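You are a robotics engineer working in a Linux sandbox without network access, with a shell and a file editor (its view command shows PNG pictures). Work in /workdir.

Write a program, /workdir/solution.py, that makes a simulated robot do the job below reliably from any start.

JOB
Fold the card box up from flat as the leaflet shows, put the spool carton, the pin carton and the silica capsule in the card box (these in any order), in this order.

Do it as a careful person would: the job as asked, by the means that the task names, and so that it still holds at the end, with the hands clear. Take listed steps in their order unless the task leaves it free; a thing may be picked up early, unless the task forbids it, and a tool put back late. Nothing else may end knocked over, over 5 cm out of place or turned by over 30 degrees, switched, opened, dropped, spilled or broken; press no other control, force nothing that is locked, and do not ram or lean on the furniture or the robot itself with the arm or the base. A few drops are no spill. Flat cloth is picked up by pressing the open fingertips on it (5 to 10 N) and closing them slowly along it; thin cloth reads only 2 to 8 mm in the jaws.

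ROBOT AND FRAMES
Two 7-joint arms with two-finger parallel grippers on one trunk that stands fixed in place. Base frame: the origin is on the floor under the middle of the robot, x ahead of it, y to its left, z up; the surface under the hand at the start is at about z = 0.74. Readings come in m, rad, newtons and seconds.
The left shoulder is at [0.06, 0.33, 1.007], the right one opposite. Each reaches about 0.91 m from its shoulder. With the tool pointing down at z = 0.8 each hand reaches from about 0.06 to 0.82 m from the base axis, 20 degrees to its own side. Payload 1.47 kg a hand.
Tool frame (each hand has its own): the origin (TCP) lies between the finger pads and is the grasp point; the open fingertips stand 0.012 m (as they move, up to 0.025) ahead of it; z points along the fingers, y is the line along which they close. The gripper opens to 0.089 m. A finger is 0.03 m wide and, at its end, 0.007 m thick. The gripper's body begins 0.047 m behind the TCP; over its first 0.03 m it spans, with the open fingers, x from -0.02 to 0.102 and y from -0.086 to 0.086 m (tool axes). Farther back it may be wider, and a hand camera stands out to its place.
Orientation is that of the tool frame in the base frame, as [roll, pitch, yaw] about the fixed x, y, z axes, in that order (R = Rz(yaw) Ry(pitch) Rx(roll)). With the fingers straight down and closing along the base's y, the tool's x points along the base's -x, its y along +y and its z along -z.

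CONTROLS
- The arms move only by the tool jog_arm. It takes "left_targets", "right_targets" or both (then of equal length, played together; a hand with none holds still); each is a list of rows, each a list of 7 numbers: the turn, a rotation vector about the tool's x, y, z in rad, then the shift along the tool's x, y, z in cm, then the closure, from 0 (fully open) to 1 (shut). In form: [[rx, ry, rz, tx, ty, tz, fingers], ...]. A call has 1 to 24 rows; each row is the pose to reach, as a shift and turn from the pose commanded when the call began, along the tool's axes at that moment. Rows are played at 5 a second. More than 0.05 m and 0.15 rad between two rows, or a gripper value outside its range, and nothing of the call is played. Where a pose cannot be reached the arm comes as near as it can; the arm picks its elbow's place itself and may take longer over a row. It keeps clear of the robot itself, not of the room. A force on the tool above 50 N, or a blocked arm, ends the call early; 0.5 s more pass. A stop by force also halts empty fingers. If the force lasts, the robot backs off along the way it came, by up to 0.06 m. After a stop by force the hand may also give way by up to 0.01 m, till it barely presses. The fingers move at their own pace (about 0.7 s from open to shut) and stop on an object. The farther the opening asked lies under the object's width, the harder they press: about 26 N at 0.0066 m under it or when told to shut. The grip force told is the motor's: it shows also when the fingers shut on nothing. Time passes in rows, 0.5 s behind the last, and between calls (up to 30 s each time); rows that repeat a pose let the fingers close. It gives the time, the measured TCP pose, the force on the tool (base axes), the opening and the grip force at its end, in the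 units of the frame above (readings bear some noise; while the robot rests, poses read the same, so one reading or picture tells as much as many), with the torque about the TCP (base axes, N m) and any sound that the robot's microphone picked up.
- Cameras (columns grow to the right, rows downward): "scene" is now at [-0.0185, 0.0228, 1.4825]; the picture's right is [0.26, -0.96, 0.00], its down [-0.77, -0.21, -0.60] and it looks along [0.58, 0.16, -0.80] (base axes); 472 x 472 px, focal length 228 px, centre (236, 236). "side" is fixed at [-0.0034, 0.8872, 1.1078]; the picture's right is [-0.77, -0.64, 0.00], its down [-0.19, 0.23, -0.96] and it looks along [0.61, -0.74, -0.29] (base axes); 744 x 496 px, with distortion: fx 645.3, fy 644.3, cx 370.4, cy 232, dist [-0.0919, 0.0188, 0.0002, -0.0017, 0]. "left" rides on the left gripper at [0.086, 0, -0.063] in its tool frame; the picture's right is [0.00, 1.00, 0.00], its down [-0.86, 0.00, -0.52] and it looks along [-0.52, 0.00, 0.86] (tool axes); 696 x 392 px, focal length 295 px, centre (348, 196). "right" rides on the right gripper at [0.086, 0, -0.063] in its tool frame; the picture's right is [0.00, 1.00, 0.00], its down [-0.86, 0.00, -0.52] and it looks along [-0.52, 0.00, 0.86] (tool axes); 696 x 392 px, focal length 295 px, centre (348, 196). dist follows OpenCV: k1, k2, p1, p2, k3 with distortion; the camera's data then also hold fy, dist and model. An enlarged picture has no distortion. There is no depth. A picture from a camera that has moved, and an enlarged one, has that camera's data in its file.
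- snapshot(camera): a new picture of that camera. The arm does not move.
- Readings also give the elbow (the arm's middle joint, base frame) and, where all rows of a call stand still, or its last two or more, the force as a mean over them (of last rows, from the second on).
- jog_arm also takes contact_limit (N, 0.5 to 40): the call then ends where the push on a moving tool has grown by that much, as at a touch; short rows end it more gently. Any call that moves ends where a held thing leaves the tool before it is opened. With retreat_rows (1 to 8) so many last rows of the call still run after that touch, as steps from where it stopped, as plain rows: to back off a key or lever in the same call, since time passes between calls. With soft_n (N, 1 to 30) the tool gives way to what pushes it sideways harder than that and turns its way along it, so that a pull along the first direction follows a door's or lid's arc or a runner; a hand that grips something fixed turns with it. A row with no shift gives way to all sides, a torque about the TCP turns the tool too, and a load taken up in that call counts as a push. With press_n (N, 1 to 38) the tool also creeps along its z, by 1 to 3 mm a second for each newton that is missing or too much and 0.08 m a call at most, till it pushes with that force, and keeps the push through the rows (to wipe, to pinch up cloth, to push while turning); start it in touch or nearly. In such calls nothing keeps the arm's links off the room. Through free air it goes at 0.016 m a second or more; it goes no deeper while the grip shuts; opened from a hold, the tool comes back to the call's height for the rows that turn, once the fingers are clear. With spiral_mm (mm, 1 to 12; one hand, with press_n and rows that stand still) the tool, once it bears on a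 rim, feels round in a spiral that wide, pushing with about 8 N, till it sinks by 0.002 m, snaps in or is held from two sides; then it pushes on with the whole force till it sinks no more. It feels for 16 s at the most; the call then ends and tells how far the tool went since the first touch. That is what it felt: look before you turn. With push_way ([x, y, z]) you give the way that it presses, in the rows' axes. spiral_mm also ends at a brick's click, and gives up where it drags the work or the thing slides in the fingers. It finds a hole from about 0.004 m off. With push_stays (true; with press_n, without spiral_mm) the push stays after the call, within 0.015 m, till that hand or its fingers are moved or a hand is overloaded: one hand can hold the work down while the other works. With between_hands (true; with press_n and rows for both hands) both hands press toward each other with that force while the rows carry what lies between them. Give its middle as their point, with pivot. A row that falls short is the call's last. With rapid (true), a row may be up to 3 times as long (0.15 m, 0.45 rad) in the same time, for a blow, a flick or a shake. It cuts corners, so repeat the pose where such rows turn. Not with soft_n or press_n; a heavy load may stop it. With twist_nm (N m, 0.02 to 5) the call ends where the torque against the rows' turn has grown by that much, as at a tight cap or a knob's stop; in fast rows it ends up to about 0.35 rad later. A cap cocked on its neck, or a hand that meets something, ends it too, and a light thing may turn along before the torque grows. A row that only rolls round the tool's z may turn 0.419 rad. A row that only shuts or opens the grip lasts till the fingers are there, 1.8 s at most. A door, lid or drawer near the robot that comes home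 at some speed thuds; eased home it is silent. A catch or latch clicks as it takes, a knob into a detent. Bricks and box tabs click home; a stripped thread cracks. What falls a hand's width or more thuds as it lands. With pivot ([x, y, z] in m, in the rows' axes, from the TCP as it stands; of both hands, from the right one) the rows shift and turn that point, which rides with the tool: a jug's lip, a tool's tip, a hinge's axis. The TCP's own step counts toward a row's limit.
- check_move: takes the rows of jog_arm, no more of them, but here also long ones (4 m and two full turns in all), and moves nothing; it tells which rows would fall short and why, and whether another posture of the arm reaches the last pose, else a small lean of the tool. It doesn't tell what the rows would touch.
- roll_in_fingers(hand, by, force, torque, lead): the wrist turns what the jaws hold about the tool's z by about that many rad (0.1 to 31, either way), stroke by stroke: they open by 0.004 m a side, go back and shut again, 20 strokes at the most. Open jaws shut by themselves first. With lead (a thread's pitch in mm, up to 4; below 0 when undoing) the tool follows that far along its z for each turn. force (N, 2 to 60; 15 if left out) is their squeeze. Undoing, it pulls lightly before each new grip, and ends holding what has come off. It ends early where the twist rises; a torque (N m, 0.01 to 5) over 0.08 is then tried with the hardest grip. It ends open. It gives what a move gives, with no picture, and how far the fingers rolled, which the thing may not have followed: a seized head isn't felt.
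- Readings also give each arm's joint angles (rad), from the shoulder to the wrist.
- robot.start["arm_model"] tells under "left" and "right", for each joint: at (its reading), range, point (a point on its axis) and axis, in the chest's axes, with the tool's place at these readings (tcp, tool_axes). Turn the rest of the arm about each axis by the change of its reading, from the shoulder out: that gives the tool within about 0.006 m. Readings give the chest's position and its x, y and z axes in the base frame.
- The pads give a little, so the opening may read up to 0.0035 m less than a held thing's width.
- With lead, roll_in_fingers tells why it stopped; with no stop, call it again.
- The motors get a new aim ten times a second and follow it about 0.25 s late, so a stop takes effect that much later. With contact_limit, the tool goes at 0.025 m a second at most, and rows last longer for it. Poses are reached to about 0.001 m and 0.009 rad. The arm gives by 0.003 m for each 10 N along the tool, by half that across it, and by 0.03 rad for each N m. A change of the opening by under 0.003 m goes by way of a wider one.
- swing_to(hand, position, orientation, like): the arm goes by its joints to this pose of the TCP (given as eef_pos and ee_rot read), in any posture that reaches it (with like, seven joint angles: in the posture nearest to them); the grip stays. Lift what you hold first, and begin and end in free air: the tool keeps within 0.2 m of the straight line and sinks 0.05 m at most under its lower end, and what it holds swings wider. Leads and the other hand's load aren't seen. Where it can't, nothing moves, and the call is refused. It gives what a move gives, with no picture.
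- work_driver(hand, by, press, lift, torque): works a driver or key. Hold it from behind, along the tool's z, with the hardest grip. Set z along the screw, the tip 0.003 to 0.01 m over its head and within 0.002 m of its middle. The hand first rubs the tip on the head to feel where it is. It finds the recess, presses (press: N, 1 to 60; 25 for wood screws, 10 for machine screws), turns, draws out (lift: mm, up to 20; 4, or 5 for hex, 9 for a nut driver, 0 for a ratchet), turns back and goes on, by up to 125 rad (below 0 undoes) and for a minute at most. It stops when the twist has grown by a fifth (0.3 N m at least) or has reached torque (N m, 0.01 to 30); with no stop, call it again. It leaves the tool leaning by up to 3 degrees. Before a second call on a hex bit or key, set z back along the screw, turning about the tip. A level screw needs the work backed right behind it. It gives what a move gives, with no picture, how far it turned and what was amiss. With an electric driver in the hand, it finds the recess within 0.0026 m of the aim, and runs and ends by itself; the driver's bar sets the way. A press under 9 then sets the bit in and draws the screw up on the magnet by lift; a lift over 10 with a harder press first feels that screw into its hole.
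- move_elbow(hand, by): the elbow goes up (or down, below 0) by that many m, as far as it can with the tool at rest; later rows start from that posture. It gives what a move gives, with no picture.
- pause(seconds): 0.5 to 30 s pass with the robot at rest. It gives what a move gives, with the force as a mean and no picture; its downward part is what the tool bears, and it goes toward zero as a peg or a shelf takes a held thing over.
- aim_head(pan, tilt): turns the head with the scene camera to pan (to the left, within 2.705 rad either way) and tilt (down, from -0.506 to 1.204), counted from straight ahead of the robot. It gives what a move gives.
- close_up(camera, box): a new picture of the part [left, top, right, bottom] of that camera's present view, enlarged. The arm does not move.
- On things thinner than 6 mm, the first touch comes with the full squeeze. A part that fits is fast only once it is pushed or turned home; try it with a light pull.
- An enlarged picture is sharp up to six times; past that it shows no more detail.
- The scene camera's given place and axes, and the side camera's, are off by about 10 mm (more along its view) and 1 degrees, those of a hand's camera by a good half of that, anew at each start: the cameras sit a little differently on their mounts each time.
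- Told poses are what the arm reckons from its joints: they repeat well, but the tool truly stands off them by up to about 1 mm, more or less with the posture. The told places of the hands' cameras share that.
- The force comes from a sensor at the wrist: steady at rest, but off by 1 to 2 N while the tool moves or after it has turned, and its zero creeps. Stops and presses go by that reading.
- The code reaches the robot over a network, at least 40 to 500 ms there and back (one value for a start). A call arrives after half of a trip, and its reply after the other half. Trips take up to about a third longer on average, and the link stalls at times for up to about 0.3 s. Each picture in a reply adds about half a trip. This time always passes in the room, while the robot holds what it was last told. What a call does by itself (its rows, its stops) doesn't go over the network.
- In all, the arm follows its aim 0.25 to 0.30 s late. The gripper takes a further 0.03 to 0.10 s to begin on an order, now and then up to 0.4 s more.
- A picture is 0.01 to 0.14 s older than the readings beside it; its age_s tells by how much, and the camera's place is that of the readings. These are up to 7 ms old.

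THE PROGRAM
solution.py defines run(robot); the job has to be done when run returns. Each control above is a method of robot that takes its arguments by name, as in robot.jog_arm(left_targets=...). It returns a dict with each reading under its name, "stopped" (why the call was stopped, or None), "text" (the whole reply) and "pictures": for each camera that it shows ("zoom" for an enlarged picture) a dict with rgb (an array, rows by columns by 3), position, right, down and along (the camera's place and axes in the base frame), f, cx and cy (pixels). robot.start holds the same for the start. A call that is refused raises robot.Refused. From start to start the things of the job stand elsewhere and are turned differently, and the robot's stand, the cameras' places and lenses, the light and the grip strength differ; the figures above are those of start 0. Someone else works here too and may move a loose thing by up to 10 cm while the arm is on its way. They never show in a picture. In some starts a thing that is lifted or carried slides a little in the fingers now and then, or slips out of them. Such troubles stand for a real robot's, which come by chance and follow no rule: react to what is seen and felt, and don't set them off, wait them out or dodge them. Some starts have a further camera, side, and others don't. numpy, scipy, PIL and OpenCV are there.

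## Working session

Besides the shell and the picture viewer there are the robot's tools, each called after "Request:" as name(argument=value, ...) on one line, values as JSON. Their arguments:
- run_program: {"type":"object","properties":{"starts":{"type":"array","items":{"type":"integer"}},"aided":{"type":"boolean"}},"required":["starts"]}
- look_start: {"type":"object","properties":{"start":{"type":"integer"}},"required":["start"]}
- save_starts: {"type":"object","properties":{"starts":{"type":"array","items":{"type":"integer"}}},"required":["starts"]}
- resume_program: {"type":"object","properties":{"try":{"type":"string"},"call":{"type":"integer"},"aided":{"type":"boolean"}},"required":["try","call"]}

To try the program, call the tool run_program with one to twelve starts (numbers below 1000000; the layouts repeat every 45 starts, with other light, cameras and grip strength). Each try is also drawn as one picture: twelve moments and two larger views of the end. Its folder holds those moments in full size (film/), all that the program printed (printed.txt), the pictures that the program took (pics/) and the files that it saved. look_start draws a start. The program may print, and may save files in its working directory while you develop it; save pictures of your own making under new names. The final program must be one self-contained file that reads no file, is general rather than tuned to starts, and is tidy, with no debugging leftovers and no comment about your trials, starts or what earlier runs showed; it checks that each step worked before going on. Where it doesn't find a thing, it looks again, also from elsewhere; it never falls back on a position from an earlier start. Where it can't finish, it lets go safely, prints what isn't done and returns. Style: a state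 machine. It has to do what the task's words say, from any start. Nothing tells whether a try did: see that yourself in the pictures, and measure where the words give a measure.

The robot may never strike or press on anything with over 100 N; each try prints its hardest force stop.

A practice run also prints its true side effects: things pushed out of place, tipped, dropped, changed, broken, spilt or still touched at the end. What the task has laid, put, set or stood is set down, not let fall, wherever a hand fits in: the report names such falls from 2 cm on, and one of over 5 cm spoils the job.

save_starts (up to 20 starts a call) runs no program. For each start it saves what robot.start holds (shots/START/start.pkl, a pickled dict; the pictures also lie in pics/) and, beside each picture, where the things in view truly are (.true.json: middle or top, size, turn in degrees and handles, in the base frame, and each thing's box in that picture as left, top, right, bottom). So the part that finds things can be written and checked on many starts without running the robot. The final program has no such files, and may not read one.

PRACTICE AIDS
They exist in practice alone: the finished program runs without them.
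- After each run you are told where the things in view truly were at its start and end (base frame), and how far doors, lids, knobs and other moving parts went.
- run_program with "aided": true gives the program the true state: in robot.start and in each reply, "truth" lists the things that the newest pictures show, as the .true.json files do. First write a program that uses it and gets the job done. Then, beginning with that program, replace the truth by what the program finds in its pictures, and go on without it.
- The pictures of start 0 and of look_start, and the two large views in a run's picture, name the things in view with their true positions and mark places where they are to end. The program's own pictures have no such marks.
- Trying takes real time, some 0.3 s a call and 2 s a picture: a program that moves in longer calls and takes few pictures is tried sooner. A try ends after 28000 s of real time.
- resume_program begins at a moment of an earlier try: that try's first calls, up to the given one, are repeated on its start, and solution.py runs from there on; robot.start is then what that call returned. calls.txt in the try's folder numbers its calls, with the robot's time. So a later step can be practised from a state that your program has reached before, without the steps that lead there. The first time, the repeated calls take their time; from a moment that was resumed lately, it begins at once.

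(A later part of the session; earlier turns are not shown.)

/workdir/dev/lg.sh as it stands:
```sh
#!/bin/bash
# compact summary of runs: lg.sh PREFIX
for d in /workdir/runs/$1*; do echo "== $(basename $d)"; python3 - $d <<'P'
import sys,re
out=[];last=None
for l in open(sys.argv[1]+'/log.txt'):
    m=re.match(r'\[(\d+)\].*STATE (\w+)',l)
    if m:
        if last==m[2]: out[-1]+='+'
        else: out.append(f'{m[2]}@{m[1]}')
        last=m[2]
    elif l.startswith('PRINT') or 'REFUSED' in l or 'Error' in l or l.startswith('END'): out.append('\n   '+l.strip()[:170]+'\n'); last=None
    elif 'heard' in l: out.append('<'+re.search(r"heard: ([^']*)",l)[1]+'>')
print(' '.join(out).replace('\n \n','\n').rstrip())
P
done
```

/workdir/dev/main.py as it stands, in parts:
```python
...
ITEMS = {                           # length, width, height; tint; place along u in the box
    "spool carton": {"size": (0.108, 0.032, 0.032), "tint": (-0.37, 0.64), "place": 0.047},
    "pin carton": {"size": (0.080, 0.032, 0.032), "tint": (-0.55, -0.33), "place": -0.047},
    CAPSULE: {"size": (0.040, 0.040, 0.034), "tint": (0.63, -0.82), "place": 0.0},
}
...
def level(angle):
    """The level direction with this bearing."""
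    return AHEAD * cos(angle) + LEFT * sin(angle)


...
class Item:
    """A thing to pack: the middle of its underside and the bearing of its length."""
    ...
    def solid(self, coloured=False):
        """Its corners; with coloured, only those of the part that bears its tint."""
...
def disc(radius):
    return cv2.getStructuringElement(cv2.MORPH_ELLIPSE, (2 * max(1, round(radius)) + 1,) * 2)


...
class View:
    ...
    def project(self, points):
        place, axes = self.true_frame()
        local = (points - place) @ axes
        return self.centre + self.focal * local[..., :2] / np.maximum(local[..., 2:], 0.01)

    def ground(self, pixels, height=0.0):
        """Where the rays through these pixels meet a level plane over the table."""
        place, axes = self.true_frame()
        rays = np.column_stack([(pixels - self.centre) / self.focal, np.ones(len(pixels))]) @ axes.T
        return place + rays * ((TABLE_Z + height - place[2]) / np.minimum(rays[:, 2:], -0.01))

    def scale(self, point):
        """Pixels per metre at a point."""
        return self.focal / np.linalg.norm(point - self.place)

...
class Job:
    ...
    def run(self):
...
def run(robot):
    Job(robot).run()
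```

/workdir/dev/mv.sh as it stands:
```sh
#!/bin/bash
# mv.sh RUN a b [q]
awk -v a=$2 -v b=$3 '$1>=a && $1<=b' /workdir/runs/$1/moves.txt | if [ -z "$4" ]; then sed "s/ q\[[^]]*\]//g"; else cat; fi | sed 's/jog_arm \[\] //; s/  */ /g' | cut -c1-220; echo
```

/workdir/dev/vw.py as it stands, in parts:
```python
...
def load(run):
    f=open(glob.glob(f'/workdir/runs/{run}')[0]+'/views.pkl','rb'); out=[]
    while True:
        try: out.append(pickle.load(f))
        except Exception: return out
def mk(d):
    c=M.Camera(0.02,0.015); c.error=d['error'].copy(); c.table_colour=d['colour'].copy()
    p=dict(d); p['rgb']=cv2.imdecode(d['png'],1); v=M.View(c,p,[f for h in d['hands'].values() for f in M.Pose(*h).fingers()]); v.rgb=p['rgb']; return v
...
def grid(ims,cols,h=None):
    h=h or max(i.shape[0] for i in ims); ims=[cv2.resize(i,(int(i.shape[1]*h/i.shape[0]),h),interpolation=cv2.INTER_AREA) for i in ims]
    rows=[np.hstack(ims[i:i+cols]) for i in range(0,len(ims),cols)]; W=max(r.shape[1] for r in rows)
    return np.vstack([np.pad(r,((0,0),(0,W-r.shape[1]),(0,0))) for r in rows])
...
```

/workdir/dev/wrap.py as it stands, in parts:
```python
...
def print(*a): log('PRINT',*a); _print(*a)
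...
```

Request:
run_program(starts=[1003,1038,2021,3029,4034,5011], aided=true)

```text
start 1003: the program ran to its end; ended at 703 s after 350 calls; force stops 0; side effects: none; picture: runs/033_start1003/film.png
truly, at the start (base frame, m): card box middle [0.622, -0.042, 0.741], turned -113.0 degrees; spool carton middle [0.62, 0.343, 0.756], turned 60.0 degrees; card box inside top [0.626, -0.043, 0.743], turned -113.0 degrees; pin carton middle [0.562, -0.398, 0.756], turned -21.0 degrees; silica capsule middle [0.765, -0.252, 0.757], turned 17.0 degrees; card box left front ear middle [0.585, 0.12, 0.741], turned to 0.0 degrees (shut 90.0, open 0.0); card box front wall middle [0.531, -0.004, 0.741], turned to 0.0 degrees (shut 90.0, open 0.0); card box left outer wall middle [0.676, 0.087, 0.741], turned to 0.0 degrees (shut 90.0, open 0.0); card box left wall top middle [0.689, 0.119, 0.741], turned to 0.0 degrees (shut 90.0, open 0.0); card box left inner wall middle [0.703, 0.151, 0.741], turned to 0.0 degrees (shut 90.0, open 0.0); card box right front ear middle [0.481, -0.129, 0.741], turned to 0.0 degrees (shut 90.0, open 0.0); card box right inner wall middle [0.541, -0.235, 0.741], turned to 0.0 degrees (shut 90.0, open 0.0); card box right wall top middle [0.555, -0.203, 0.741], turned to 0.0 degrees (shut 90.0, open 0.0); card box right outer wall middle [0.568, -0.171, 0.741], turned to 0.0 degrees (shut 90.0, open 0.0); card box left back ear middle [0.763, 0.045, 0.741], turned to 0.0 degrees (shut 90.0, open 0.0); card box back wall middle [0.713, -0.08, 0.741], turned to 0.0 degrees (shut 90.0, open 0.0)
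truly, at the end (base frame, m): card box middle [0.51, 0.04, 0.741], turned 91.0 degrees; spool carton middle [0.509, 0.088, 0.759], turned 91.0 degrees; card box inside top [0.506, 0.04, 0.743], turned 91.0 degrees; pin carton middle [0.511, -0.006, 0.759], turned -89.0 degrees; silica capsule middle [0.509, 0.041, 0.76], turned 108.0 degrees; stop post middle [0.556, 0.595, 0.786], turned -90.0 degrees; round punch middle [0.556, 0.655, 0.767], turned -90.0 degrees; punch holder middle [0.556, 0.655, 0.76], turned -90.0 degrees
truly, parts that move: card box left front ear turns from 90 (shut) to 0 (open) degrees: 0 at the start, -49.4 to 155.6 on the way, 89.6 at the end; card box front wall turns from 90 (shut) to 0 (open) degrees: 0 at the start, 0 to 152.3 on the way, 87.6 at the end; card box left outer wall turns from 90 (shut) to 0 (open) degrees: 0 at the start, -0.1 to 90.4 on the way, 89.5 at the end; card box left wall top turns from 90 (shut) to 0 (open) degrees: 0 at the start, 0 to 90.9 on the way, 90.8 at the end; card box left inner wall turns from 90 (shut) to 0 (open) degrees: 0 at the start, 0 to 111.2 on the way, 88.5 at the end; card box right front ear turns from 90 (shut) to 0 (open) degrees: 0 at the start, -49.4 to 154.8 on the way, 89.6 at the end; card box right inner wall turns from 90 (shut) to 0 (open) degrees: 0 at the start, 0 to 108.9 on the way, 89.5 at the end; card box right wall top turns from 90 (shut) to 0 (open) degrees: 0 at the start, 0 to 89.9 on the way, 89.9 at the end
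The box is folded and holds the spool carton, the pin carton and the silica capsule.

start 1038: the program ran to its end; ended at 676 s after 364 calls; force stops 0; side effects: none; picture: runs/033_start1038/film.png
truly, at the start (base frame, m): card box middle [0.5, -0.112, 0.741], turned 68.0 degrees; spool carton middle [0.502, 0.307, 0.756], turned -100.0 degrees; card box inside top [0.496, -0.11, 0.743], turned 68.0 degrees; pin carton middle [0.418, -0.407, 0.756], turned 79.0 degrees; silica capsule middle [0.534, -0.359, 0.757], turned 162.0 degrees; card box right back ear middle [0.461, 0.05, 0.741], turned to 0.0 degrees (shut 90.0, open 0.0); card box right wall top middle [0.566, 0.05, 0.741], turned to 0.0 degrees (shut 90.0, open 0.0); card box right outer wall middle [0.553, 0.018, 0.741], turned to 0.0 degrees (shut 90.0, open 0.0); card box right inner wall middle [0.579, 0.082, 0.741], turned to 0.0 degrees (shut 90.0, open 0.0); card box back wall middle [0.409, -0.074, 0.741], turned to 0.0 degrees (shut 90.0, open 0.0); card box right front ear middle [0.64, -0.023, 0.741], turned to 0.0 degrees (shut 90.0, open 0.0); card box left inner wall middle [0.421, -0.305, 0.741], turned to 0.0 degrees (shut 90.0, open 0.0); card box left wall top middle [0.434, -0.273, 0.741], turned to 0.0 degrees (shut 90.0, open 0.0); card box left back ear middle [0.359, -0.2, 0.741], turned to 0.0 degrees (shut 90.0, open 0.0); card box left outer wall middle [0.447, -0.241, 0.741], turned to 0.0 degrees (shut 90.0, open 0.0); card box front wall middle [0.591, -0.149, 0.741], turned to 0.0 degrees (shut 90.0, open 0.0)
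truly, at the end (base frame, m): card box middle [0.418, 0.042, 0.741], turned -89.0 degrees; spool carton middle [0.418, 0.09, 0.759], turned -89.0 degrees; card box inside top [0.422, 0.042, 0.743], turned -89.0 degrees; pin carton middle [0.42, -0.004, 0.759], turned 91.0 degrees; silica capsule middle [0.418, 0.045, 0.76], turned -100.0 degrees; punch holder middle [0.456, 0.655, 0.76], turned -90.0 degrees; top plate middle [0.636, 0.655, 0.751], turned -90.0 degrees; card box left wall top middle [0.417, 0.147, 0.804], turned to 92.0 degrees (shut 90.0, open 0.0); card box left front ear middle [0.379, 0.147, 0.773], turned to 89.6 degrees (shut 90.0, open 0.0); card box left outer wall middle [0.417, 0.151, 0.773], turned to 89.5 degrees (shut 90.0, open 0.0); card box left inner wall middle [0.417, 0.144, 0.773], turned to 87.3 degrees (shut 90.0, open 0.0); card box left back ear middle [0.455, 0.148, 0.773], turned to 89.6 degrees (shut 90.0, open 0.0)
truly, parts that move: card box right back ear turns from 90 (shut) to 0 (open) degrees: 0 at the start, -54.6 to 156.2 on the way, 89.6 at the end; card box right wall top turns from 90 (shut) to 0 (open) degrees: 0 at the start, 0 to 91.4 on the way, 91.3 at the end; card box right outer wall turns from 90 (shut) to 0 (open) degrees: 0 at the start, -0.1 to 90.4 on the way, 89.5 at the end; card box right inner wall turns from 90 (shut) to 0 (open) degrees: 0 at the start, 0 to 101.5 on the way, 88 at the end; card box back wall turns from 90 (shut) to 0 (open) degrees: 0 at the start, 0 to 153.8 on the way, 87.6 at the end; card box right front ear turns from 90 (shut) to 0 (open) degrees: 0 at the start, -54 to 150.5 on the way, 89.6 at the end; card box left inner wall turns from 90 (shut) to 0 (open) degrees: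 0 at the start, 0 to 103.7 on the way, 87.3 at the end; card box left wall top turns from 90 (shut) to 0 (open) degrees: 0 at the start, 0 to 92 on the way, 92 at the end
The box is folded and holds the spool carton, the pin carton and the silica capsule.

start 2021: the program ran to its end; ended at 645 s after 348 calls; force stops 0; side effects: none; picture: runs/033_start2021/film.png
truly, at the start (base frame, m): card box middle [0.549, 0.009, 0.741], turned -75.0 degrees; spool carton middle [0.554, 0.395, 0.756], turned 82.0 degrees; card box inside top [0.552, 0.01, 0.743], turned -75.0 degrees; pin carton middle [0.757, -0.231, 0.756], turned -138.0 degrees; silica capsule middle [0.611, -0.329, 0.757], turned 87.0 degrees; card box left inner wall middle [0.493, 0.211, 0.741], turned to 0.0 degrees (shut 90.0, open 0.0); card box left wall top middle [0.503, 0.178, 0.741], turned to 0.0 degrees (shut 90.0, open 0.0); card box left outer wall middle [0.512, 0.144, 0.741], turned to 0.0 degrees (shut 90.0, open 0.0); card box left front ear middle [0.42, 0.114, 0.741], turned to 0.0 degrees (shut 90.0, open 0.0); card box left back ear middle [0.606, 0.165, 0.741], turned to 0.0 degrees (shut 90.0, open 0.0); card box front wall middle [0.454, -0.017, 0.741], turned to 0.0 degrees (shut 90.0, open 0.0); card box back wall middle [0.643, 0.035, 0.741], turned to 0.0 degrees (shut 90.0, open 0.0); card box right outer wall middle [0.585, -0.126, 0.741], turned to 0.0 degrees (shut 90.0, open 0.0); card box right front ear middle [0.491, -0.146, 0.741], turned to 0.0 degrees (shut 90.0, open 0.0)
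truly, at the end (base frame, m): card box middle [0.519, -0.018, 0.741], turned 90.0 degrees; spool carton middle [0.519, 0.031, 0.759], turned 90.0 degrees; card box inside top [0.515, -0.018, 0.743], turned 90.0 degrees; pin carton middle [0.519, -0.065, 0.759], turned -90.0 degrees; silica capsule middle [0.521, -0.018, 0.76], turned 177.0 degrees; stop post middle [0.556, 0.645, 0.786], turned -90.0 degrees; punch holder middle [0.556, 0.705, 0.76], turned -90.0 degrees
truly, parts that move: card box left inner wall turns from 90 (shut) to 0 (open) degrees: 0 at the start, 0 to 109.3 on the way, 88.6 at the end; card box left wall top turns from 90 (shut) to 0 (open) degrees: 0 at the start, 0 to 90.8 on the way, 90.8 at the end; card box left outer wall turns from 90 (shut) to 0 (open) degrees: 0 at the start, 0 to 90.4 on the way, 89.5 at the end; card box left front ear turns from 90 (shut) to 0 (open) degrees: 0 at the start, -56.1 to 156.4 on the way, 89.6 at the end; card box left back ear turns from 90 (shut) to 0 (open) degrees: 0 at the start, -49.4 to 149.1 on the way, 89.6 at the end; card box front wall turns from 90 (shut) to 0 (open) degrees: 0 at the start, 0 to 154.2 on the way, 87.4 at the end; card box back wall turns from 90 (shut) to 0 (open) degrees: 0 at the start, 0 to 152.4 on the way, 88 at the end; card box right outer wall turns from 90 (shut) to 0 (open) degrees: 0 at the start, 0 to 90.4 on the way, 89.5 at the end
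The box is folded and holds the spool carton, the pin carton and the silica capsule.

start 3029: the program ran to its end; ended at 887 s after 424 calls; force stops 0; side effects: none; picture: runs/033_start3029/film.png
truly, at the start (base frame, m): card box middle [0.619, 0.15, 0.741], turned 133.0 degrees; spool carton middle [0.743, 0.445, 0.756], turned 21.0 degrees; card box inside top [0.616, 0.147, 0.743], turned 133.0 degrees; pin carton middle [0.543, -0.243, 0.756], turned -51.0 degrees; silica capsule middle [0.637, -0.185, 0.757], turned 140.0 degrees; card box right inner wall middle [0.477, 0.303, 0.741], turned to 0.0 degrees (shut 90.0, open 0.0); card box right wall top middle [0.5, 0.278, 0.741], turned to 0.0 degrees (shut 90.0, open 0.0); card box right outer wall middle [0.524, 0.253, 0.741], turned to 0.0 degrees (shut 90.0, open 0.0); card box right back ear middle [0.457, 0.183, 0.741], turned to 0.0 degrees (shut 90.0, open 0.0); card box right front ear middle [0.599, 0.315, 0.741], turned to 0.0 degrees (shut 90.0, open 0.0); card box back wall middle [0.547, 0.083, 0.741], turned to 0.0 degrees (shut 90.0, open 0.0); card box front wall middle [0.691, 0.217, 0.741], turned to 0.0 degrees (shut 90.0, open 0.0); stop post middle [0.556, 0.645, 0.786], turned -90.0 degrees; card box left back ear middle [0.64, -0.015, 0.741], turned to 0.0 degrees (shut 90.0, open 0.0); card box left outer wall middle [0.714, 0.047, 0.741], turned to 0.0 degrees (shut 90.0, open 0.0)
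truly, at the end (base frame, m): card box middle [0.515, 0.084, 0.741], turned -90.0 degrees; spool carton middle [0.516, 0.131, 0.759], turned 90.0 degrees; card box inside top [0.519, 0.084, 0.743], turned -90.0 degrees; pin carton middle [0.516, 0.037, 0.759], turned -90.0 degrees; silica capsule middle [0.516, 0.085, 0.76], turned -146.0 degrees; stop post middle [0.556, 0.645, 0.786], turned -90.0 degrees; punch holder middle [0.556, 0.705, 0.76], turned -90.0 degrees; card box left front ear middle [0.478, 0.19, 0.773], turned to 89.6 degrees (shut 90.0, open 0.0); card box left wall top middle [0.516, 0.189, 0.804], turned to 91.2 degrees (shut 90.0, open 0.0); card box left outer wall middle [0.516, 0.193, 0.773], turned to 89.5 degrees (shut 90.0, open 0.0); card box left inner wall middle [0.516, 0.186, 0.773], turned to 88.1 degrees (shut 90.0, open 0.0); card box left back ear middle [0.554, 0.189, 0.773], turned to 89.6 degrees (shut 90.0, open 0.0)
truly, parts that move: card box right inner wall turns from 90 (shut) to 0 (open) degrees: 0 at the start, 0 to 109.5 on the way, 89.5 at the end; card box right wall top turns from 90 (shut) to 0 (open) degrees: 0 at the start, 0 to 90 on the way, 89.9 at the end; card box right outer wall turns from 90 (shut) to 0 (open) degrees: 0 at the start, 0 to 90.4 on the way, 89.5 at the end; card box right back ear turns from 90 (shut) to 0 (open) degrees: 0 at the start, -44.5 to 155.4 on the way, 89.6 at the end; card box right front ear turns from 90 (shut) to 0 (open) degrees: 0 at the start, -48.4 to 151 on the way, 89.6 at the end; card box back wall turns from 90 (shut) to 0 (open) degrees: 0 at the start, 0 to 151 on the way, 87.3 at the end; card box front wall turns from 90 (shut) to 0 (open) degrees: 0 at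 the start, 0 to 152.1 on the way, 87.9 at the end; card box left back ear turns from 90 (shut) to 0 (open) degrees: 0 at the start, -44.5 to 156.1 on the way, 89.6 at the end
make_room: the right hand lost what it held
pack: the right hand lost what it held
The box is folded and holds the spool carton, the pin carton and the silica capsule.

start 4034: the program ran to its end; ended at 669 s after 380 calls; force stops 0; side effects: none; picture: runs/033_start4034/film.png
truly, at the start (base frame, m): card box middle [0.478, -0.008, 0.741], turned -65.0 degrees; spool carton middle [0.542, 0.301, 0.756], turned 77.0 degrees; card box inside top [0.481, -0.006, 0.743], turned -65.0 degrees; pin carton middle [0.398, -0.334, 0.756], turned 124.0 degrees; silica capsule middle [0.417, -0.252, 0.757], turned 32.0 degrees; card box right front ear middle [0.448, -0.171, 0.741], turned to 0.0 degrees (shut 90.0, open 0.0); card box right wall top middle [0.552, -0.166, 0.741], turned to 0.0 degrees (shut 90.0, open 0.0); card box right inner wall middle [0.567, -0.197, 0.741], turned to 0.0 degrees (shut 90.0, open 0.0); card box right outer wall middle [0.537, -0.135, 0.741], turned to 0.0 degrees (shut 90.0, open 0.0); card box front wall middle [0.389, -0.05, 0.741], turned to 0.0 degrees (shut 90.0, open 0.0); card box right back ear middle [0.623, -0.089, 0.741], turned to 0.0 degrees (shut 90.0, open 0.0); card box left front ear middle [0.332, 0.072, 0.741], turned to 0.0 degrees (shut 90.0, open 0.0); card box left outer wall middle [0.418, 0.118, 0.741], turned to 0.0 degrees (shut 90.0, open 0.0); card box left wall top middle [0.403, 0.15, 0.741], turned to 0.0 degrees (shut 90.0, open 0.0); card box left inner wall middle [0.388, 0.181, 0.741], turned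 to 0.0 degrees (shut 90.0, open 0.0); card box left back ear middle [0.507, 0.155, 0.741], turned to 0.0 degrees (shut 90.0, open 0.0)
truly, at the end (base frame, m): card box middle [0.413, 0.033, 0.741], turned 91.0 degrees; spool carton middle [0.412, 0.079, 0.759], turned 91.0 degrees; card box inside top [0.409, 0.033, 0.743], turned 91.0 degrees; pin carton middle [0.414, -0.014, 0.759], turned 91.0 degrees; silica capsule middle [0.413, 0.033, 0.76], turned 77.0 degrees; punch holder middle [0.456, 0.655, 0.76], turned -90.0 degrees; top plate middle [0.636, 0.655, 0.751], turned -90.0 degrees; card box right wall top middle [0.411, 0.138, 0.804], turned to 91.1 degrees (shut 90.0, open 0.0); card box right back ear middle [0.373, 0.138, 0.773], turned to 89.6 degrees (shut 90.0, open 0.0); card box right outer wall middle [0.411, 0.142, 0.773], turned to 89.5 degrees (shut 90.0, open 0.0); card box right inner wall middle [0.411, 0.134, 0.773], turned to 88.2 degrees (shut 90.0, open 0.0); card box right front ear middle [0.449, 0.139, 0.773], turned to 89.6 degrees (shut 90.0, open 0.0)
truly, parts that move: card box right front ear turns from 90 (shut) to 0 (open) degrees: 0 at the start, -53.1 to 155.2 on the way, 89.6 at the end; card box right wall top turns from 90 (shut) to 0 (open) degrees: 0 at the start, 0 to 91.1 on the way, 91.1 at the end; card box right inner wall turns from 90 (shut) to 0 (open) degrees: 0 at the start, 0 to 108.8 on the way, 88.2 at the end; card box right outer wall turns from 90 (shut) to 0 (open) degrees: 0 at the start, 0 to 90.4 on the way, 89.5 at the end; card box front wall turns from 90 (shut) to 0 (open) degrees: 0 at the start, 0 to 153.4 on the way, 87.7 at the end; card box right back ear turns from 90 (shut) to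 0 (open) degrees: 0 at the start, -54.1 to 152.6 on the way, 89.6 at the end; card box left front ear turns from 90 (shut) to 0 (open) degrees: 0 at the start, -53.1 to 155.8 on the way, 89.6 at the end; card box left outer wall turns from 90 (shut) to 0 (open) degrees: 0 at the start, 0 to 90.4 on the way, 89.5 at the end
The box is folded and holds the spool carton, the pin carton and the silica capsule.

start 5011: the program ran to its end; ended at 883 s after 408 calls; force stops 0; side effects: none; picture: runs/033_start5011/film.png
truly, at the start (base frame, m): card box middle [0.601, -0.107, 0.741], turned -100.0 degrees; spool carton middle [0.434, 0.197, 0.756], turned -111.0 degrees; card box inside top [0.605, -0.108, 0.743], turned -100.0 degrees; pin carton middle [0.472, -0.378, 0.756], turned 104.0 degrees; silica capsule middle [0.695, -0.446, 0.757], turned -116.0 degrees; card box left front ear middle [0.528, 0.042, 0.741], turned to 0.0 degrees (shut 90.0, open 0.0); card box front wall middle [0.504, -0.09, 0.741], turned to 0.0 degrees (shut 90.0, open 0.0); card box left outer wall middle [0.624, 0.031, 0.741], turned to 0.0 degrees (shut 90.0, open 0.0); card box left wall top middle [0.63, 0.065, 0.741], turned to 0.0 degrees (shut 90.0, open 0.0); card box left inner wall middle [0.636, 0.099, 0.741], turned to 0.0 degrees (shut 90.0, open 0.0); card box right inner wall middle [0.565, -0.313, 0.741], turned to 0.0 degrees (shut 90.0, open 0.0); card box right wall top middle [0.571, -0.28, 0.741], turned to 0.0 degrees (shut 90.0, open 0.0); card box right front ear middle [0.482, -0.224, 0.741], turned to 0.0 degrees (shut 90.0, open 0.0); card box right outer wall middle [0.577, -0.245, 0.741], turned to 0.0 degrees (shut 90.0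, open 0.0); card box right back ear middle [0.673, -0.257, 0.741], turned to 0.0 degrees (shut 90.0, open 0.0); card box left back ear middle [0.719, 0.009, 0.741], turned to 0.0 degrees (shut 90.0, open 0.0)
truly, at the end (base frame, m): card box middle [0.461, 0.049, 0.741], turned 90.0 degrees; spool carton middle [0.461, 0.095, 0.759], turned -90.0 degrees; card box inside top [0.457, 0.049, 0.743], turned 90.0 degrees; pin carton middle [0.462, 0.002, 0.759], turned 90.0 degrees; silica capsule middle [0.46, 0.049, 0.76], turned -10.0 degrees; stop post middle [0.506, 0.595, 0.786], turned -90.0 degrees; punch holder middle [0.506, 0.655, 0.76], turned -90.0 degrees; card box right wall top middle [0.461, 0.154, 0.804], turned to 90.7 degrees (shut 90.0, open 0.0); card box right back ear middle [0.423, 0.154, 0.773], turned to 89.6 degrees (shut 90.0, open 0.0); card box right outer wall middle [0.461, 0.158, 0.773], turned to 89.5 degrees (shut 90.0, open 0.0); card box right inner wall middle [0.461, 0.15, 0.773], turned to 88.6 degrees (shut 90.0, open 0.0); top plate middle [0.686, 0.655, 0.751], turned -90.0 degrees
truly, parts that move: card box left front ear turns from 90 (shut) to 0 (open) degrees: 0 at the start, -50.8 to 154.9 on the way, 89.6 at the end; card box front wall turns from 90 (shut) to 0 (open) degrees: 0 at the start, 0 to 152.7 on the way, 87.4 at the end; card box left outer wall turns from 90 (shut) to 0 (open) degrees: 0 at the start, -0.1 to 90.4 on the way, 89.5 at the end; card box left wall top turns from 90 (shut) to 0 (open) degrees: 0 at the start, 0 to 91.4 on the way, 91.2 at the end; card box left inner wall turns from 90 (shut) to 0 (open) degrees: 0 at the start, 0 to 108.7 on the way, 88.1 at the end; card box right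 inner wall turns from 90 (shut) to 0 (open) degrees: 0 at the start, 0 to 108.6 on the way, 88.6 at the end; card box right wall top turns from 90 (shut) to 0 (open) degrees: 0 at the start, 0 to 90.7 on the way, 90.7 at the end; card box right front ear turns from 90 (shut) to 0 (open) degrees: 0 at the start, -50.8 to 155.1 on the way, 89.6 at the end
pack: the left hand lost what it held
pack: the right hand lost what it held
pack: the right hand lost what it held
The box is folded and holds the spool carton, the pin carton and the silica capsule.
```

```bash
cd /workdir; for r in 033_start3029 033_start5011; do grep -n -B1 -A8 "lost what" runs/$r/log.txt | grep -E "lost|stopped|item|heard" | cut -c1-150; grep -E "w0.0(3[12]|39|40)" runs/$r/moves.txt | head -0; done; for n in $(grep -B1 "lost what" runs/033_start3029/log.txt | grep -oE "^   !\[[0-9]+" | grep -oE "[0-9]+"); do dev/mv.sh 033_start3029 $((n-5)) $n; done;  for n in $(grep -B1 "lost what" runs/033_start5011/log.txt | grep -oE "^   !\[[0-9]+" | grep -oE "[0-9]+"); do dev/mv.sh 033_start5011 $((n-5)) $n; done; dev/lg.sh 033 | grep -E "REFUSED|Error"
```

```text
14-   ![40] jog_arm ['stopped in row 8 (right hand): the held thing left the tool; the commanded pose is now the measured one']
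15:PRINT make_room: the right hand lost what it held
18-  [44] item spool carton [0.745  0.4462] -69 err [2.  1.2] -0 z0.756 tilt 0
19-  [45] item pin carton [ 0.5471 -0.2403] 37 err [-0.9 -1.3] -1 z0.756 tilt 0
20-  [46] item silica capsule [ 0.6375 -0.1863] -60 err [ 0.5 -1.3] 0 z0.757 tilt 0
21-  [49] item pin carton [ 0.5464 -0.2398] 37 err [-1.6 -0.8] -1 z0.756 tilt 0
22-  [51] item pin carton [ 0.5464 -0.2398] 38 err [-1.6 -0.8] -0 z0.756 tilt 0
23-   ![56] jog_arm ['stopped in row 17 (right hand): touch']
126-   ![378] jog_arm ['stopped in row 9 (right hand): the held thing left the tool; the commanded pose is now the measured one']
127:PRINT pack: the right hand lost what it held
130-  [382] item pin carton [ 0.63   -0.3102] -0 err [-1.  -1.2] -0 z0.756 tilt 0
131-  [383] item silica capsule [ 0.6375 -0.1863] -60 err [ 0.5 -1.3] 0 z0.757 tilt 0
132-  [386] item pin carton [ 0.6296 -0.3089] 0 err [-1.4  0.1] 0 z0.756 tilt 0
133-  [388] item pin carton [ 0.6293 -0.3088] -0 err [-1.7  0.2] -0 z0.756 tilt 0
135-   ![397] jog_arm ['stopped in row 4 (right hand): touch']
93-   ![311] jog_arm ['stopped in row 16 (left hand): the held thing left the tool; the commanded pose is now the measured one']
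94:PRINT pack: the left hand lost what it held
97-  [315] item spool carton [0.5449 0.2808] 0 err [-0.1 -0.2] 0 z0.756 tilt 0
98-  [316] item pin carton [ 0.4711 -0.3798] 12 err [-0.9 -1.8] -2 z0.756 tilt 0
99-  [317] item silica capsule [ 0.6958 -0.4494] 60 err [ 0.8 -3.4] 0 z0.757 tilt 0
100-  [320] item spool carton [0.5445 0.2801] -0 err [-0.5 -0.9] -0 z0.756 tilt 0
101-  [322] item spool carton [0.5445 0.2802] -0 err [-0.5 -0.8] -0 z0.756 tilt 0
111-   ![347] jog_arm ['stopped in row 8 (right hand): the held thing left the tool; the commanded pose is now the measured one']
112:PRINT pack: the right hand lost what it held
115-  [351] item pin carton [ 0.4695 -0.3801] 12 err [-1.5 -1.1] -2 z0.756 tilt 0
116-  [352] item silica capsule [ 0.6958 -0.4494] 60 err [ 0.8 -3.4] 0 z0.757 tilt 0
117-  [355] item pin carton [ 0.4702 -0.3791] 14 err [-0.8 -0.1] -0 z0.756 tilt 0
118-  [357] item pin carton [ 0.47   -0.3791] 14 err [-1.  -0.1] -0 z0.756 tilt 0
119-   ![361] jog_arm ['stopped in row 8 (right hand): the held thing left the tool; the commanded pose is now the measured one']
120:PRINT pack: the right hand lost what it held
123-  [365] item pin carton [ 0.4687 -0.3801] 13 err [-1.3 -1.1] -1 z0.756 tilt 0
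124-  [366] item silica capsule [ 0.6958 -0.4494] -60 err [ 0.8 -3.4] -0 z0.757 tilt 0
125-  [369] item pin carton [ 0.4695 -0.3791] 14 err [-0.5 -0.1] -0 z0.756 tilt 0
126-  [371] item pin carton [ 0.4692 -0.379 ] 14 err [-0.8 -0. ] -0 z0.756 tilt 0
128-   ![380] jog_arm ['stopped in row 4 (right hand): touch']
35 59.5 r [ 0.5421 -0.2435 0.8122] F[ 2. 1. -1.1] w0.0601
37 62.7 jog_arm ['contact_limit'] r [ 0.5415 -0.2437 0.7772] F[-0.2 -0.2 0.3] w0.0601
38 65.1 r [ 0.5417 -0.2437 0.7775] F[ 0.1 -0.4 -0.1] w0.0319
39 67.0 r [ 0.5417 -0.2437 0.7776] F[ 0.3 -0.4 -0.1] w0.0319
40 69.4 r [ 0.6021 -0.2834 0.8201] F[0.5 0.5 0.1] w0.0000

373 792.7 r [ 0.6308 -0.3099 0.8125] F[ 0.3 -0.3 0.2] w0.0601
375 795.8 jog_arm ['contact_limit'] r [ 0.6307 -0.3097 0.7776] F[ 0.1 -0.2 0.2] w0.0601
376 798.2 r [ 0.6307 -0.3099 0.778 ] F[ 0.1 -0.4 0. ] w0.0319
377 800.1 r [ 0.6307 -0.3098 0.778 ] F[-0.2 -0.2 0.2] w0.0319
378 802.7 r [ 0.6095 -0.2425 0.8626] F[ 0.1 1.2 -0.3] w0.0000

306 692.2 l [0.5953 0.3803 0.8123] F[ 0.6 -0.1 -0.2] w0.0604
308 695.5 jog_arm ['contact_limit'] l [0.5953 0.3801 0.7768] F[ 0.3 0. -0.2] w0.0604
309 697.9 l [0.5953 0.3802 0.7771] F[0. 0.1 0.1] w0.0323
310 699.9 l [0.595 0.3801 0.7772] F[ 0.4 -0.1 0.2] w0.0320
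311 703.9 l [0.5072 0.1956 0.8617] F[-0.4 -1.2 -0.1] w0.0000

342 757.2 r [ 0.4712 -0.3784 0.8126] F[-0.1 0.1 -0.3] w0.0601
344 760.4 jog_arm ['contact_limit'] r [ 0.4717 -0.3783 0.7775] F[-0.1 -0.1 -0.3] w0.0601
345 762.8 r [ 0.4718 -0.3783 0.7778] F[-0.1 -0.4 -0.1] w0.0320
346 764.8 r [ 0.4717 -0.3783 0.7778] F[-0.2 -0.1 0. ] w0.0320
347 767.3 r [ 0.4705 -0.331 0.8622] F[-0.1 1.7 -0.2] w0.0000

356 779.2 r [ 0.4699 -0.3786 0.8121] F[-0.2 0. -0.1] w0.0604
358 782.3 jog_arm ['contact_limit'] r [ 0.4701 -0.3787 0.7768] F[-0.1 0.3 0.1] w0.0604
359 784.9 r [ 0.4703 -0.3788 0.7771] F[-0.2 0.1 0.3] w0.0323
360 786.9 r [ 0.4703 -0.3788 0.7772] F[-0.4 -0.1 0.5] w0.0320
361 789.3 r [ 0.4694 -0.3422 0.862 ] F[0. 1.9 0.2] w0.0000
```

```bash
cd /workdir && cat dev/vw.py | head -50; grep -E "item" runs/033_start5011/log.txt | tail -9 | cut -c1-100; python3 dev/vw.py 033_start5011 p 2 392 320 369 390 406
```

```text
"""offline view tools: load(run) -> list of dicts; mk(d) -> View; draw(d, box)"""
import sys,pickle,glob,cv2,numpy as np
sys.path.insert(0,'/workdir/dev')
import main as M
def load(run):
    f=open(glob.glob(f'/workdir/runs/{run}')[0]+'/views.pkl','rb'); out=[]
    while True:
        try: out.append(pickle.load(f))
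        except Exception: return out
def mk(d):
    c=M.Camera(0.02,0.015); c.error=d['error'].copy(); c.table_colour=d['colour'].copy()
    p=dict(d); p['rgb']=cv2.imdecode(d['png'],1); v=M.View(c,p,[f for h in d['hands'].values() for f in M.Pose(*h).fingers()]); v.rgb=p['rgb']; return v
def draw(d,box=None,masks=True):
    v=mk(d); im=v.rgb[...,::-1].copy()
    box=box or (M.Box(d['true']) if d['true'] else d['box'] and M.Box(d['box']))
    m=np.zeros_like(im); m[v.card>0.5]=(60,120,200); m[v.table]=(120,120,120)
    if box:
        s=v.silhouette(box.folded('solid')); cs=cv2.findContours(s,cv2.RETR_LIST,cv2.CHAIN_APPROX_NONE)[0]
        cv2.drawContours(m,cs,-1,(0,255,0),1)
    cv2.putText(im,f"{d['n']} {d['cam']} {d['state']}",(5,18),0,0.6,(0,0,255),2)
    return np.hstack([im,m]) if masks else im
def grid(ims,cols,h=None):
    h=h or max(i.shape[0] for i in ims); ims=[cv2.resize(i,(int(i.shape[1]*h/i.shape[0]),h),interpolation=cv2.INTER_AREA) for i in ims]
    rows=[np.hstack(ims[i:i+cols]) for i in range(0,len(ims),cols)]; W=max(r.shape[1] for r in rows)
    return np.vstack([np.pad(r,((0,0),(0,W-r.shape[1]),(0,0))) for r in rows])
if __name__=='__main__':
    # vw.py RUN m|p cols height n1 n2 ...
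    D=load(sys.argv[1]); ns=list(map(int,sys.argv[5:]))
    cv2.imwrite('/workdir/dev/m.png',grid([draw(d,masks=sys.argv[2]=='m') for d in D if d['n'] in ns],int(sys.argv[3]),int(sys.argv[4])))
  [371] item pin carton [ 0.4692 -0.379 ] 14 err [-0.8 -0. ] -0 z0.756 tilt 0
  [383] item pin carton [0.4602 0.001 ] 0 err [-1.8 -1. ] 0 z0.759 tilt 0
  [386] item silica capsule [ 0.6958 -0.4494] -60 err [ 0.8 -3.4] -0 z0.757 tilt 0
  [389] item silica capsule [ 0.6939 -0.4465] -60 err [-1.1 -0.5] -0 z0.757 tilt 0
  [391] item silica capsule [ 0.6936 -0.4465] 0 err [-1.4 -0.5] 0 z0.757 tilt 0
  [404] item silica capsule [0.4599 0.0479] 60 err [-0.1 -1.1] -0 z0.76 tilt 0
  [406] item spool carton [0.4594 0.0952] 0 err [-1.6  0.2] 0 z0.759 tilt 0
  [406] item pin carton [0.4607 0.0004] 1 err [-1.3 -1.6] 1 z0.759 tilt 0
  [406] item silica capsule [0.4598 0.0484] -60 err [-0.2 -0.6] 0 z0.76 tilt 0
```

```bash
cd /workdir && python3 dev/vw.py 033_start5011 p 2 392 320 369 389 406 407 386
```

```text
(no output)
```

View /workdir/dev/m.png

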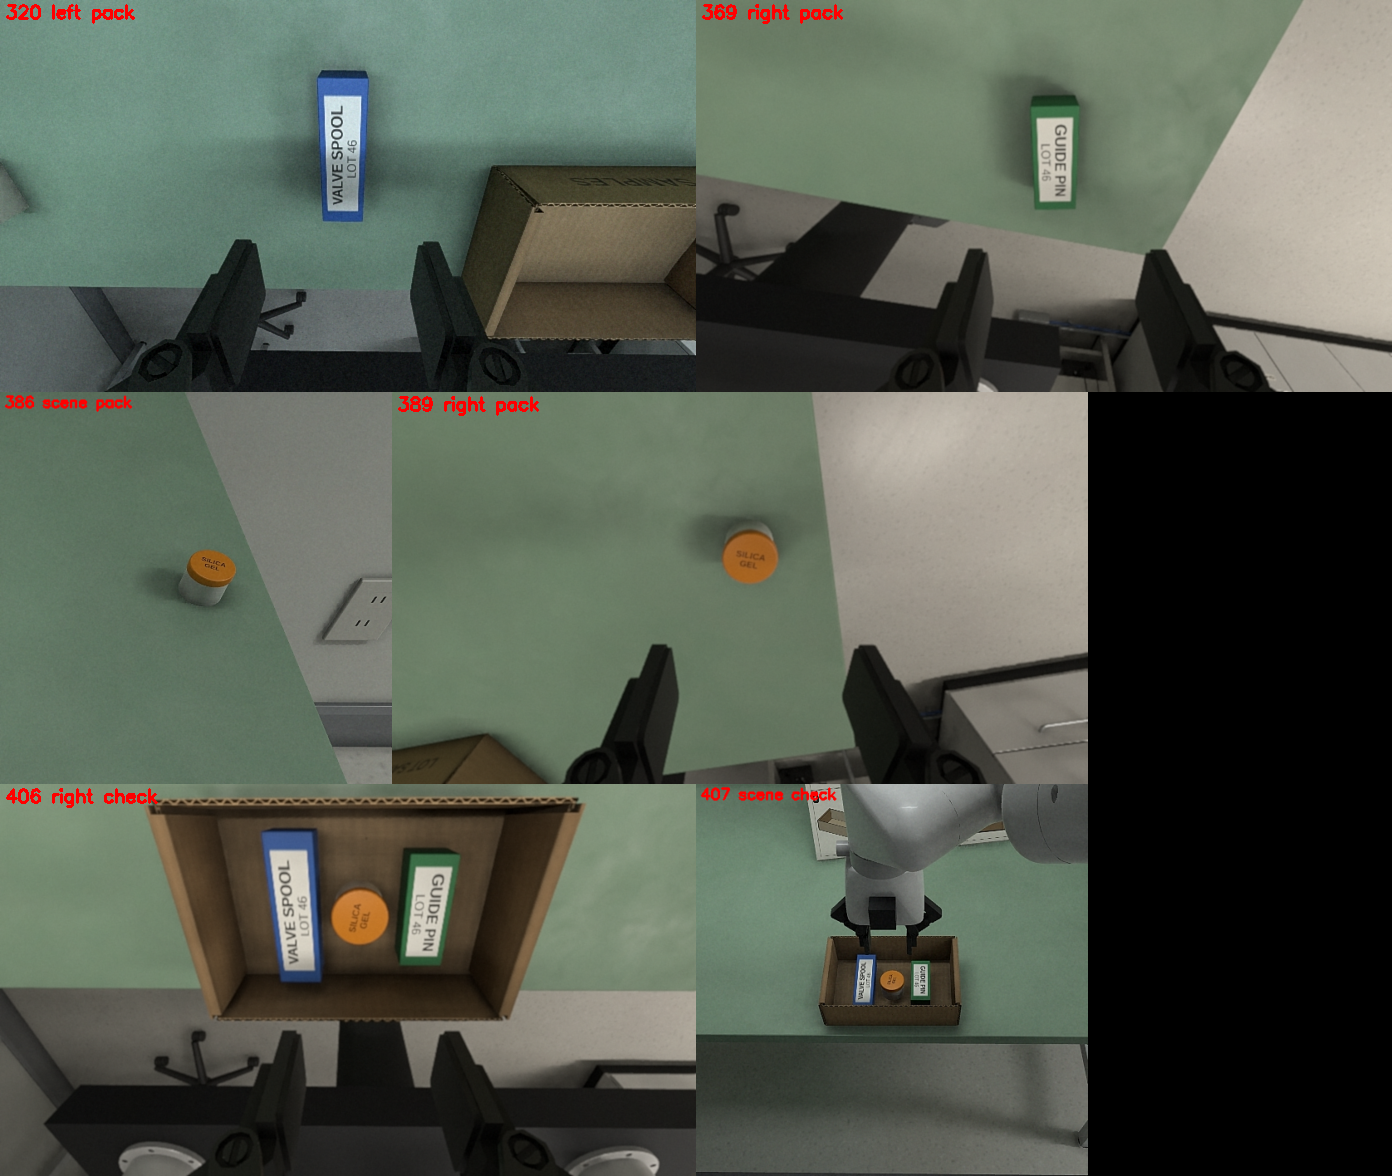

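```bash
cd /workdir && cat > /tmp/st.py <<'P'
import sys,glob,os; sys.path.insert(0,'/workdir/dev')
from vw import *
import numpy as np
from scipy.optimize import least_squares
from collections import defaultdict
from multiprocessing import Pool
def one(run):
    R=[]
    for d in load(run):
        if d['state'] not in('pack','make_room','check','survey'): continue
        view=mk(d)
        for name in M.ITEMS:
            t=d['T'].get(name)
            tint = np.array(M.ITEMS[name]["tint"])
            along = view.tint @ tint / (tint @ tint)
            across = np.linalg.norm(view.tint - along[..., None] * tint, axis=2)
            mask = (along > (0.55 if name == M.CAPSULE else 0.3)) & (across < 0.12 + 0.2 * along)
            mask = cv2.morphologyEx(mask.astype(np.uint8), cv2.MORPH_CLOSE, M.disc(3))
            directions = np.array([M.level(angle)[:2] for angle in range(0, 360, 10)]).T
            for contour in cv2.findContours(mask, cv2.RETR_EXTERNAL, cv2.CHAIN_APPROX_NONE)[0]:
                hull = cv2.convexHull(contour)
                middle = view.ground(contour[:, 0] + 0.5, 0.02).mean(axis=0); scale = view.scale(middle)
                if not 3e-4 < cv2.contourArea(hull) / scale ** 2 < 0.03: continue
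                if hull.min()<2 or (hull[:,0].max(0)>np.array(mask.shape[::-1])-3).any(): continue
                extent = ((hull[:, 0] + 0.5) @ directions).max(axis=0)
                h=0.0032*(t['centre'][2]>0.7585)
                f=lambda v:((view.project(M.Item(name,[v[0],v[1],.74+h],v[2]).solid(True)) @ directions).max(axis=0) - extent) / scale
                miss=min(np.sqrt(np.mean(least_squares(f,[*middle[:2],y],x_scale=[.01,.01,10],loss='soft_l1',f_scale=.001,max_nfev=30).fun**2)) for y in(0,60,120))
                true=np.linalg.norm(view.project(np.array(t['centre']))-contour[:,0].mean(0))/scale<0.05
                if t['centre'][2]>0.765: continue
                R.append((name,'head' if d['cam']=='scene' else 'hand',true,round(miss*1e3,1),run[4:],d['n'],middle[:2].round(2).tolist(),round(cv2.contourArea(hull)/scale**2*1e4)))
    return R
R=sum(Pool(6).map(one,[os.path.basename(r) for r in glob.glob('/workdir/runs/03[23]*')]),[])
G=defaultdict(list)
for r in R: G[r[:3]].append(r[3:])
for k in sorted(G):
    v=sorted(G[k]); m=[x[0] for x in v]; print(k,len(v),np.percentile(m,[0,50,90,99,100]).round(1),[(float(x[0]),*x[1:]) for x in (v[-3:] if k[2] else v[:4])])
P
OMP_NUM_THREADS=1 python3 /tmp/st.py
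```

```text
('pin carton', 'hand', np.True_) 132 [ 0.5  1.9 18.  30.  31.4] [(29.6, 'start44', 371, [0.44, 0.0], 4), (30.2, 'start10', 387, [0.38, 0.01], 4), (31.4, 'start1003', 339, [0.48, 0.01], 3)]
('pin carton', 'head', np.True_) 201 [ 0.8  1.1  7.2 16.6 30.7] [(16.6, 'start2021', 4, [0.75, -0.24], 13), (27.8, 'start28', 27, [0.43, -0.32], 10), (30.7, 'start28', 4, [0.44, -0.33], 8)]
('silica capsule', 'hand', np.False_) 55 [ 3.5 11.  18.1 30.7 40.6] [(3.5, 'start1003', 346, [0.47, -0.06], 10), (3.7, 'start4034', 376, [0.37, -0.07], 9), (5.9, 'start28', 389, [0.43, -0.09], 7), (6.0, 'start28', 389, [0.46, -0.08], 8)]
('silica capsule', 'hand', np.True_) 88 [ 0.4  1.2  5.6 10.7 12.6] [(10.3, 'start10', 16, [0.47, -0.2], 4), (10.4, 'start1038', 18, [0.53, -0.35], 15), (12.6, 'start1003', 13, [0.77, -0.25], 7)]
('silica capsule', 'head', np.False_) 53 [ 4.8  6.5  9.2 22.4 33.1] [(4.8, 'start1003', 299, [0.58, -0.04], 7), (4.8, 'start5011', 350, [0.53, -0.04], 8), (4.9, 'start5011', 336, [0.53, -0.04], 9), (5.0, 'start10', 333, [0.48, -0.05], 7)]
('silica capsule', 'head', np.True_) 241 [0.6 1.4 2.4 7.8 9.2] [(7.9, 'start1003', 4, [0.75, -0.26], 5), (9.1, 'start2021', 27, [0.62, -0.33], 5), (9.2, 'start2021', 4, [0.64, -0.35], 5)]
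('spool carton', 'hand', np.False_) 15 [26.5 38.  50.6 51.4 51.5] [(26.5, 'start1003', 312, [0.32, -0.44], 7), (28.9, 'start4034', 342, [0.35, -0.56], 5), (29.3, 'start3029', 422, [0.31, -0.12], 5), (29.9, 'start2021', 317, [0.36, -0.22], 4)]
('spool carton', 'hand', np.True_) 129 [ 0.3  1.3  2.6 20.7 39.8] [(9.0, 'start10', 18, [0.4, 0.33], 63), (25.3, 'start10', 7, [0.41, 0.35], 18), (39.8, 'start44', 364, [0.44, 0.08], 13)]
('spool carton', 'head', np.False_) 8 [15.3 22.8 51.8 52.2 52.2] [(15.3, 'start1038', 4, [0.56, 1.11], 91), (15.6, 'start4034', 4, [0.58, 1.12], 86), (17.4, 'start1038', 27, [0.54, 1.09], 88), (18.1, 'start4034', 27, [0.53, 1.1], 80)]
('spool carton', 'head', np.True_) 151 [ 0.6  1.5 11.4 15.  15. ] [(14.9, 'start2021', 326, [0.55, 0.03], 18), (15.0, 'start2021', 305, [0.55, 0.02], 15), (15.0, 'start2021', 318, [0.55, 0.03], 19)]
```

```bash
cd /workdir && cat > dev/im.py <<'P'
import sys; sys.path.insert(0,'/workdir/dev')
from vw import *
def old(name,view):
    tint = np.array(M.ITEMS[name]["tint"])
    along = view.tint @ tint / (tint @ tint)
    across = np.linalg.norm(view.tint - along[..., None] * tint, axis=2)
    return (along > (0.55 if name == M.CAPSULE else 0.3)) & (across < 0.12 + 0.2 * along)
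if __name__=='__main__':
  ims=[]
  for a in sys.argv[2:]:
    run,n=a.split(':'); d=[d for d in load(run) if d['n']==int(n)][0]; v=mk(d); im=v.rgb[...,::-1].copy(); m=im//3
    for name,c in zip(M.ITEMS,((255,0,0),(0,255,0),(0,128,255))): m[(getattr(M,'tinted',old))(name,v)>0]=c
    ims.append(np.hstack([im,m]))
  cv2.imwrite('/workdir/dev/m.png',grid(ims,int(sys.argv[1]),280))
P
python3 dev/im.py 2 032_start44:371 033_start1003:339 033_start1003:346 033_start4034:376 033_start1003:299 033_start2021:326
```

```text
(no output)
```

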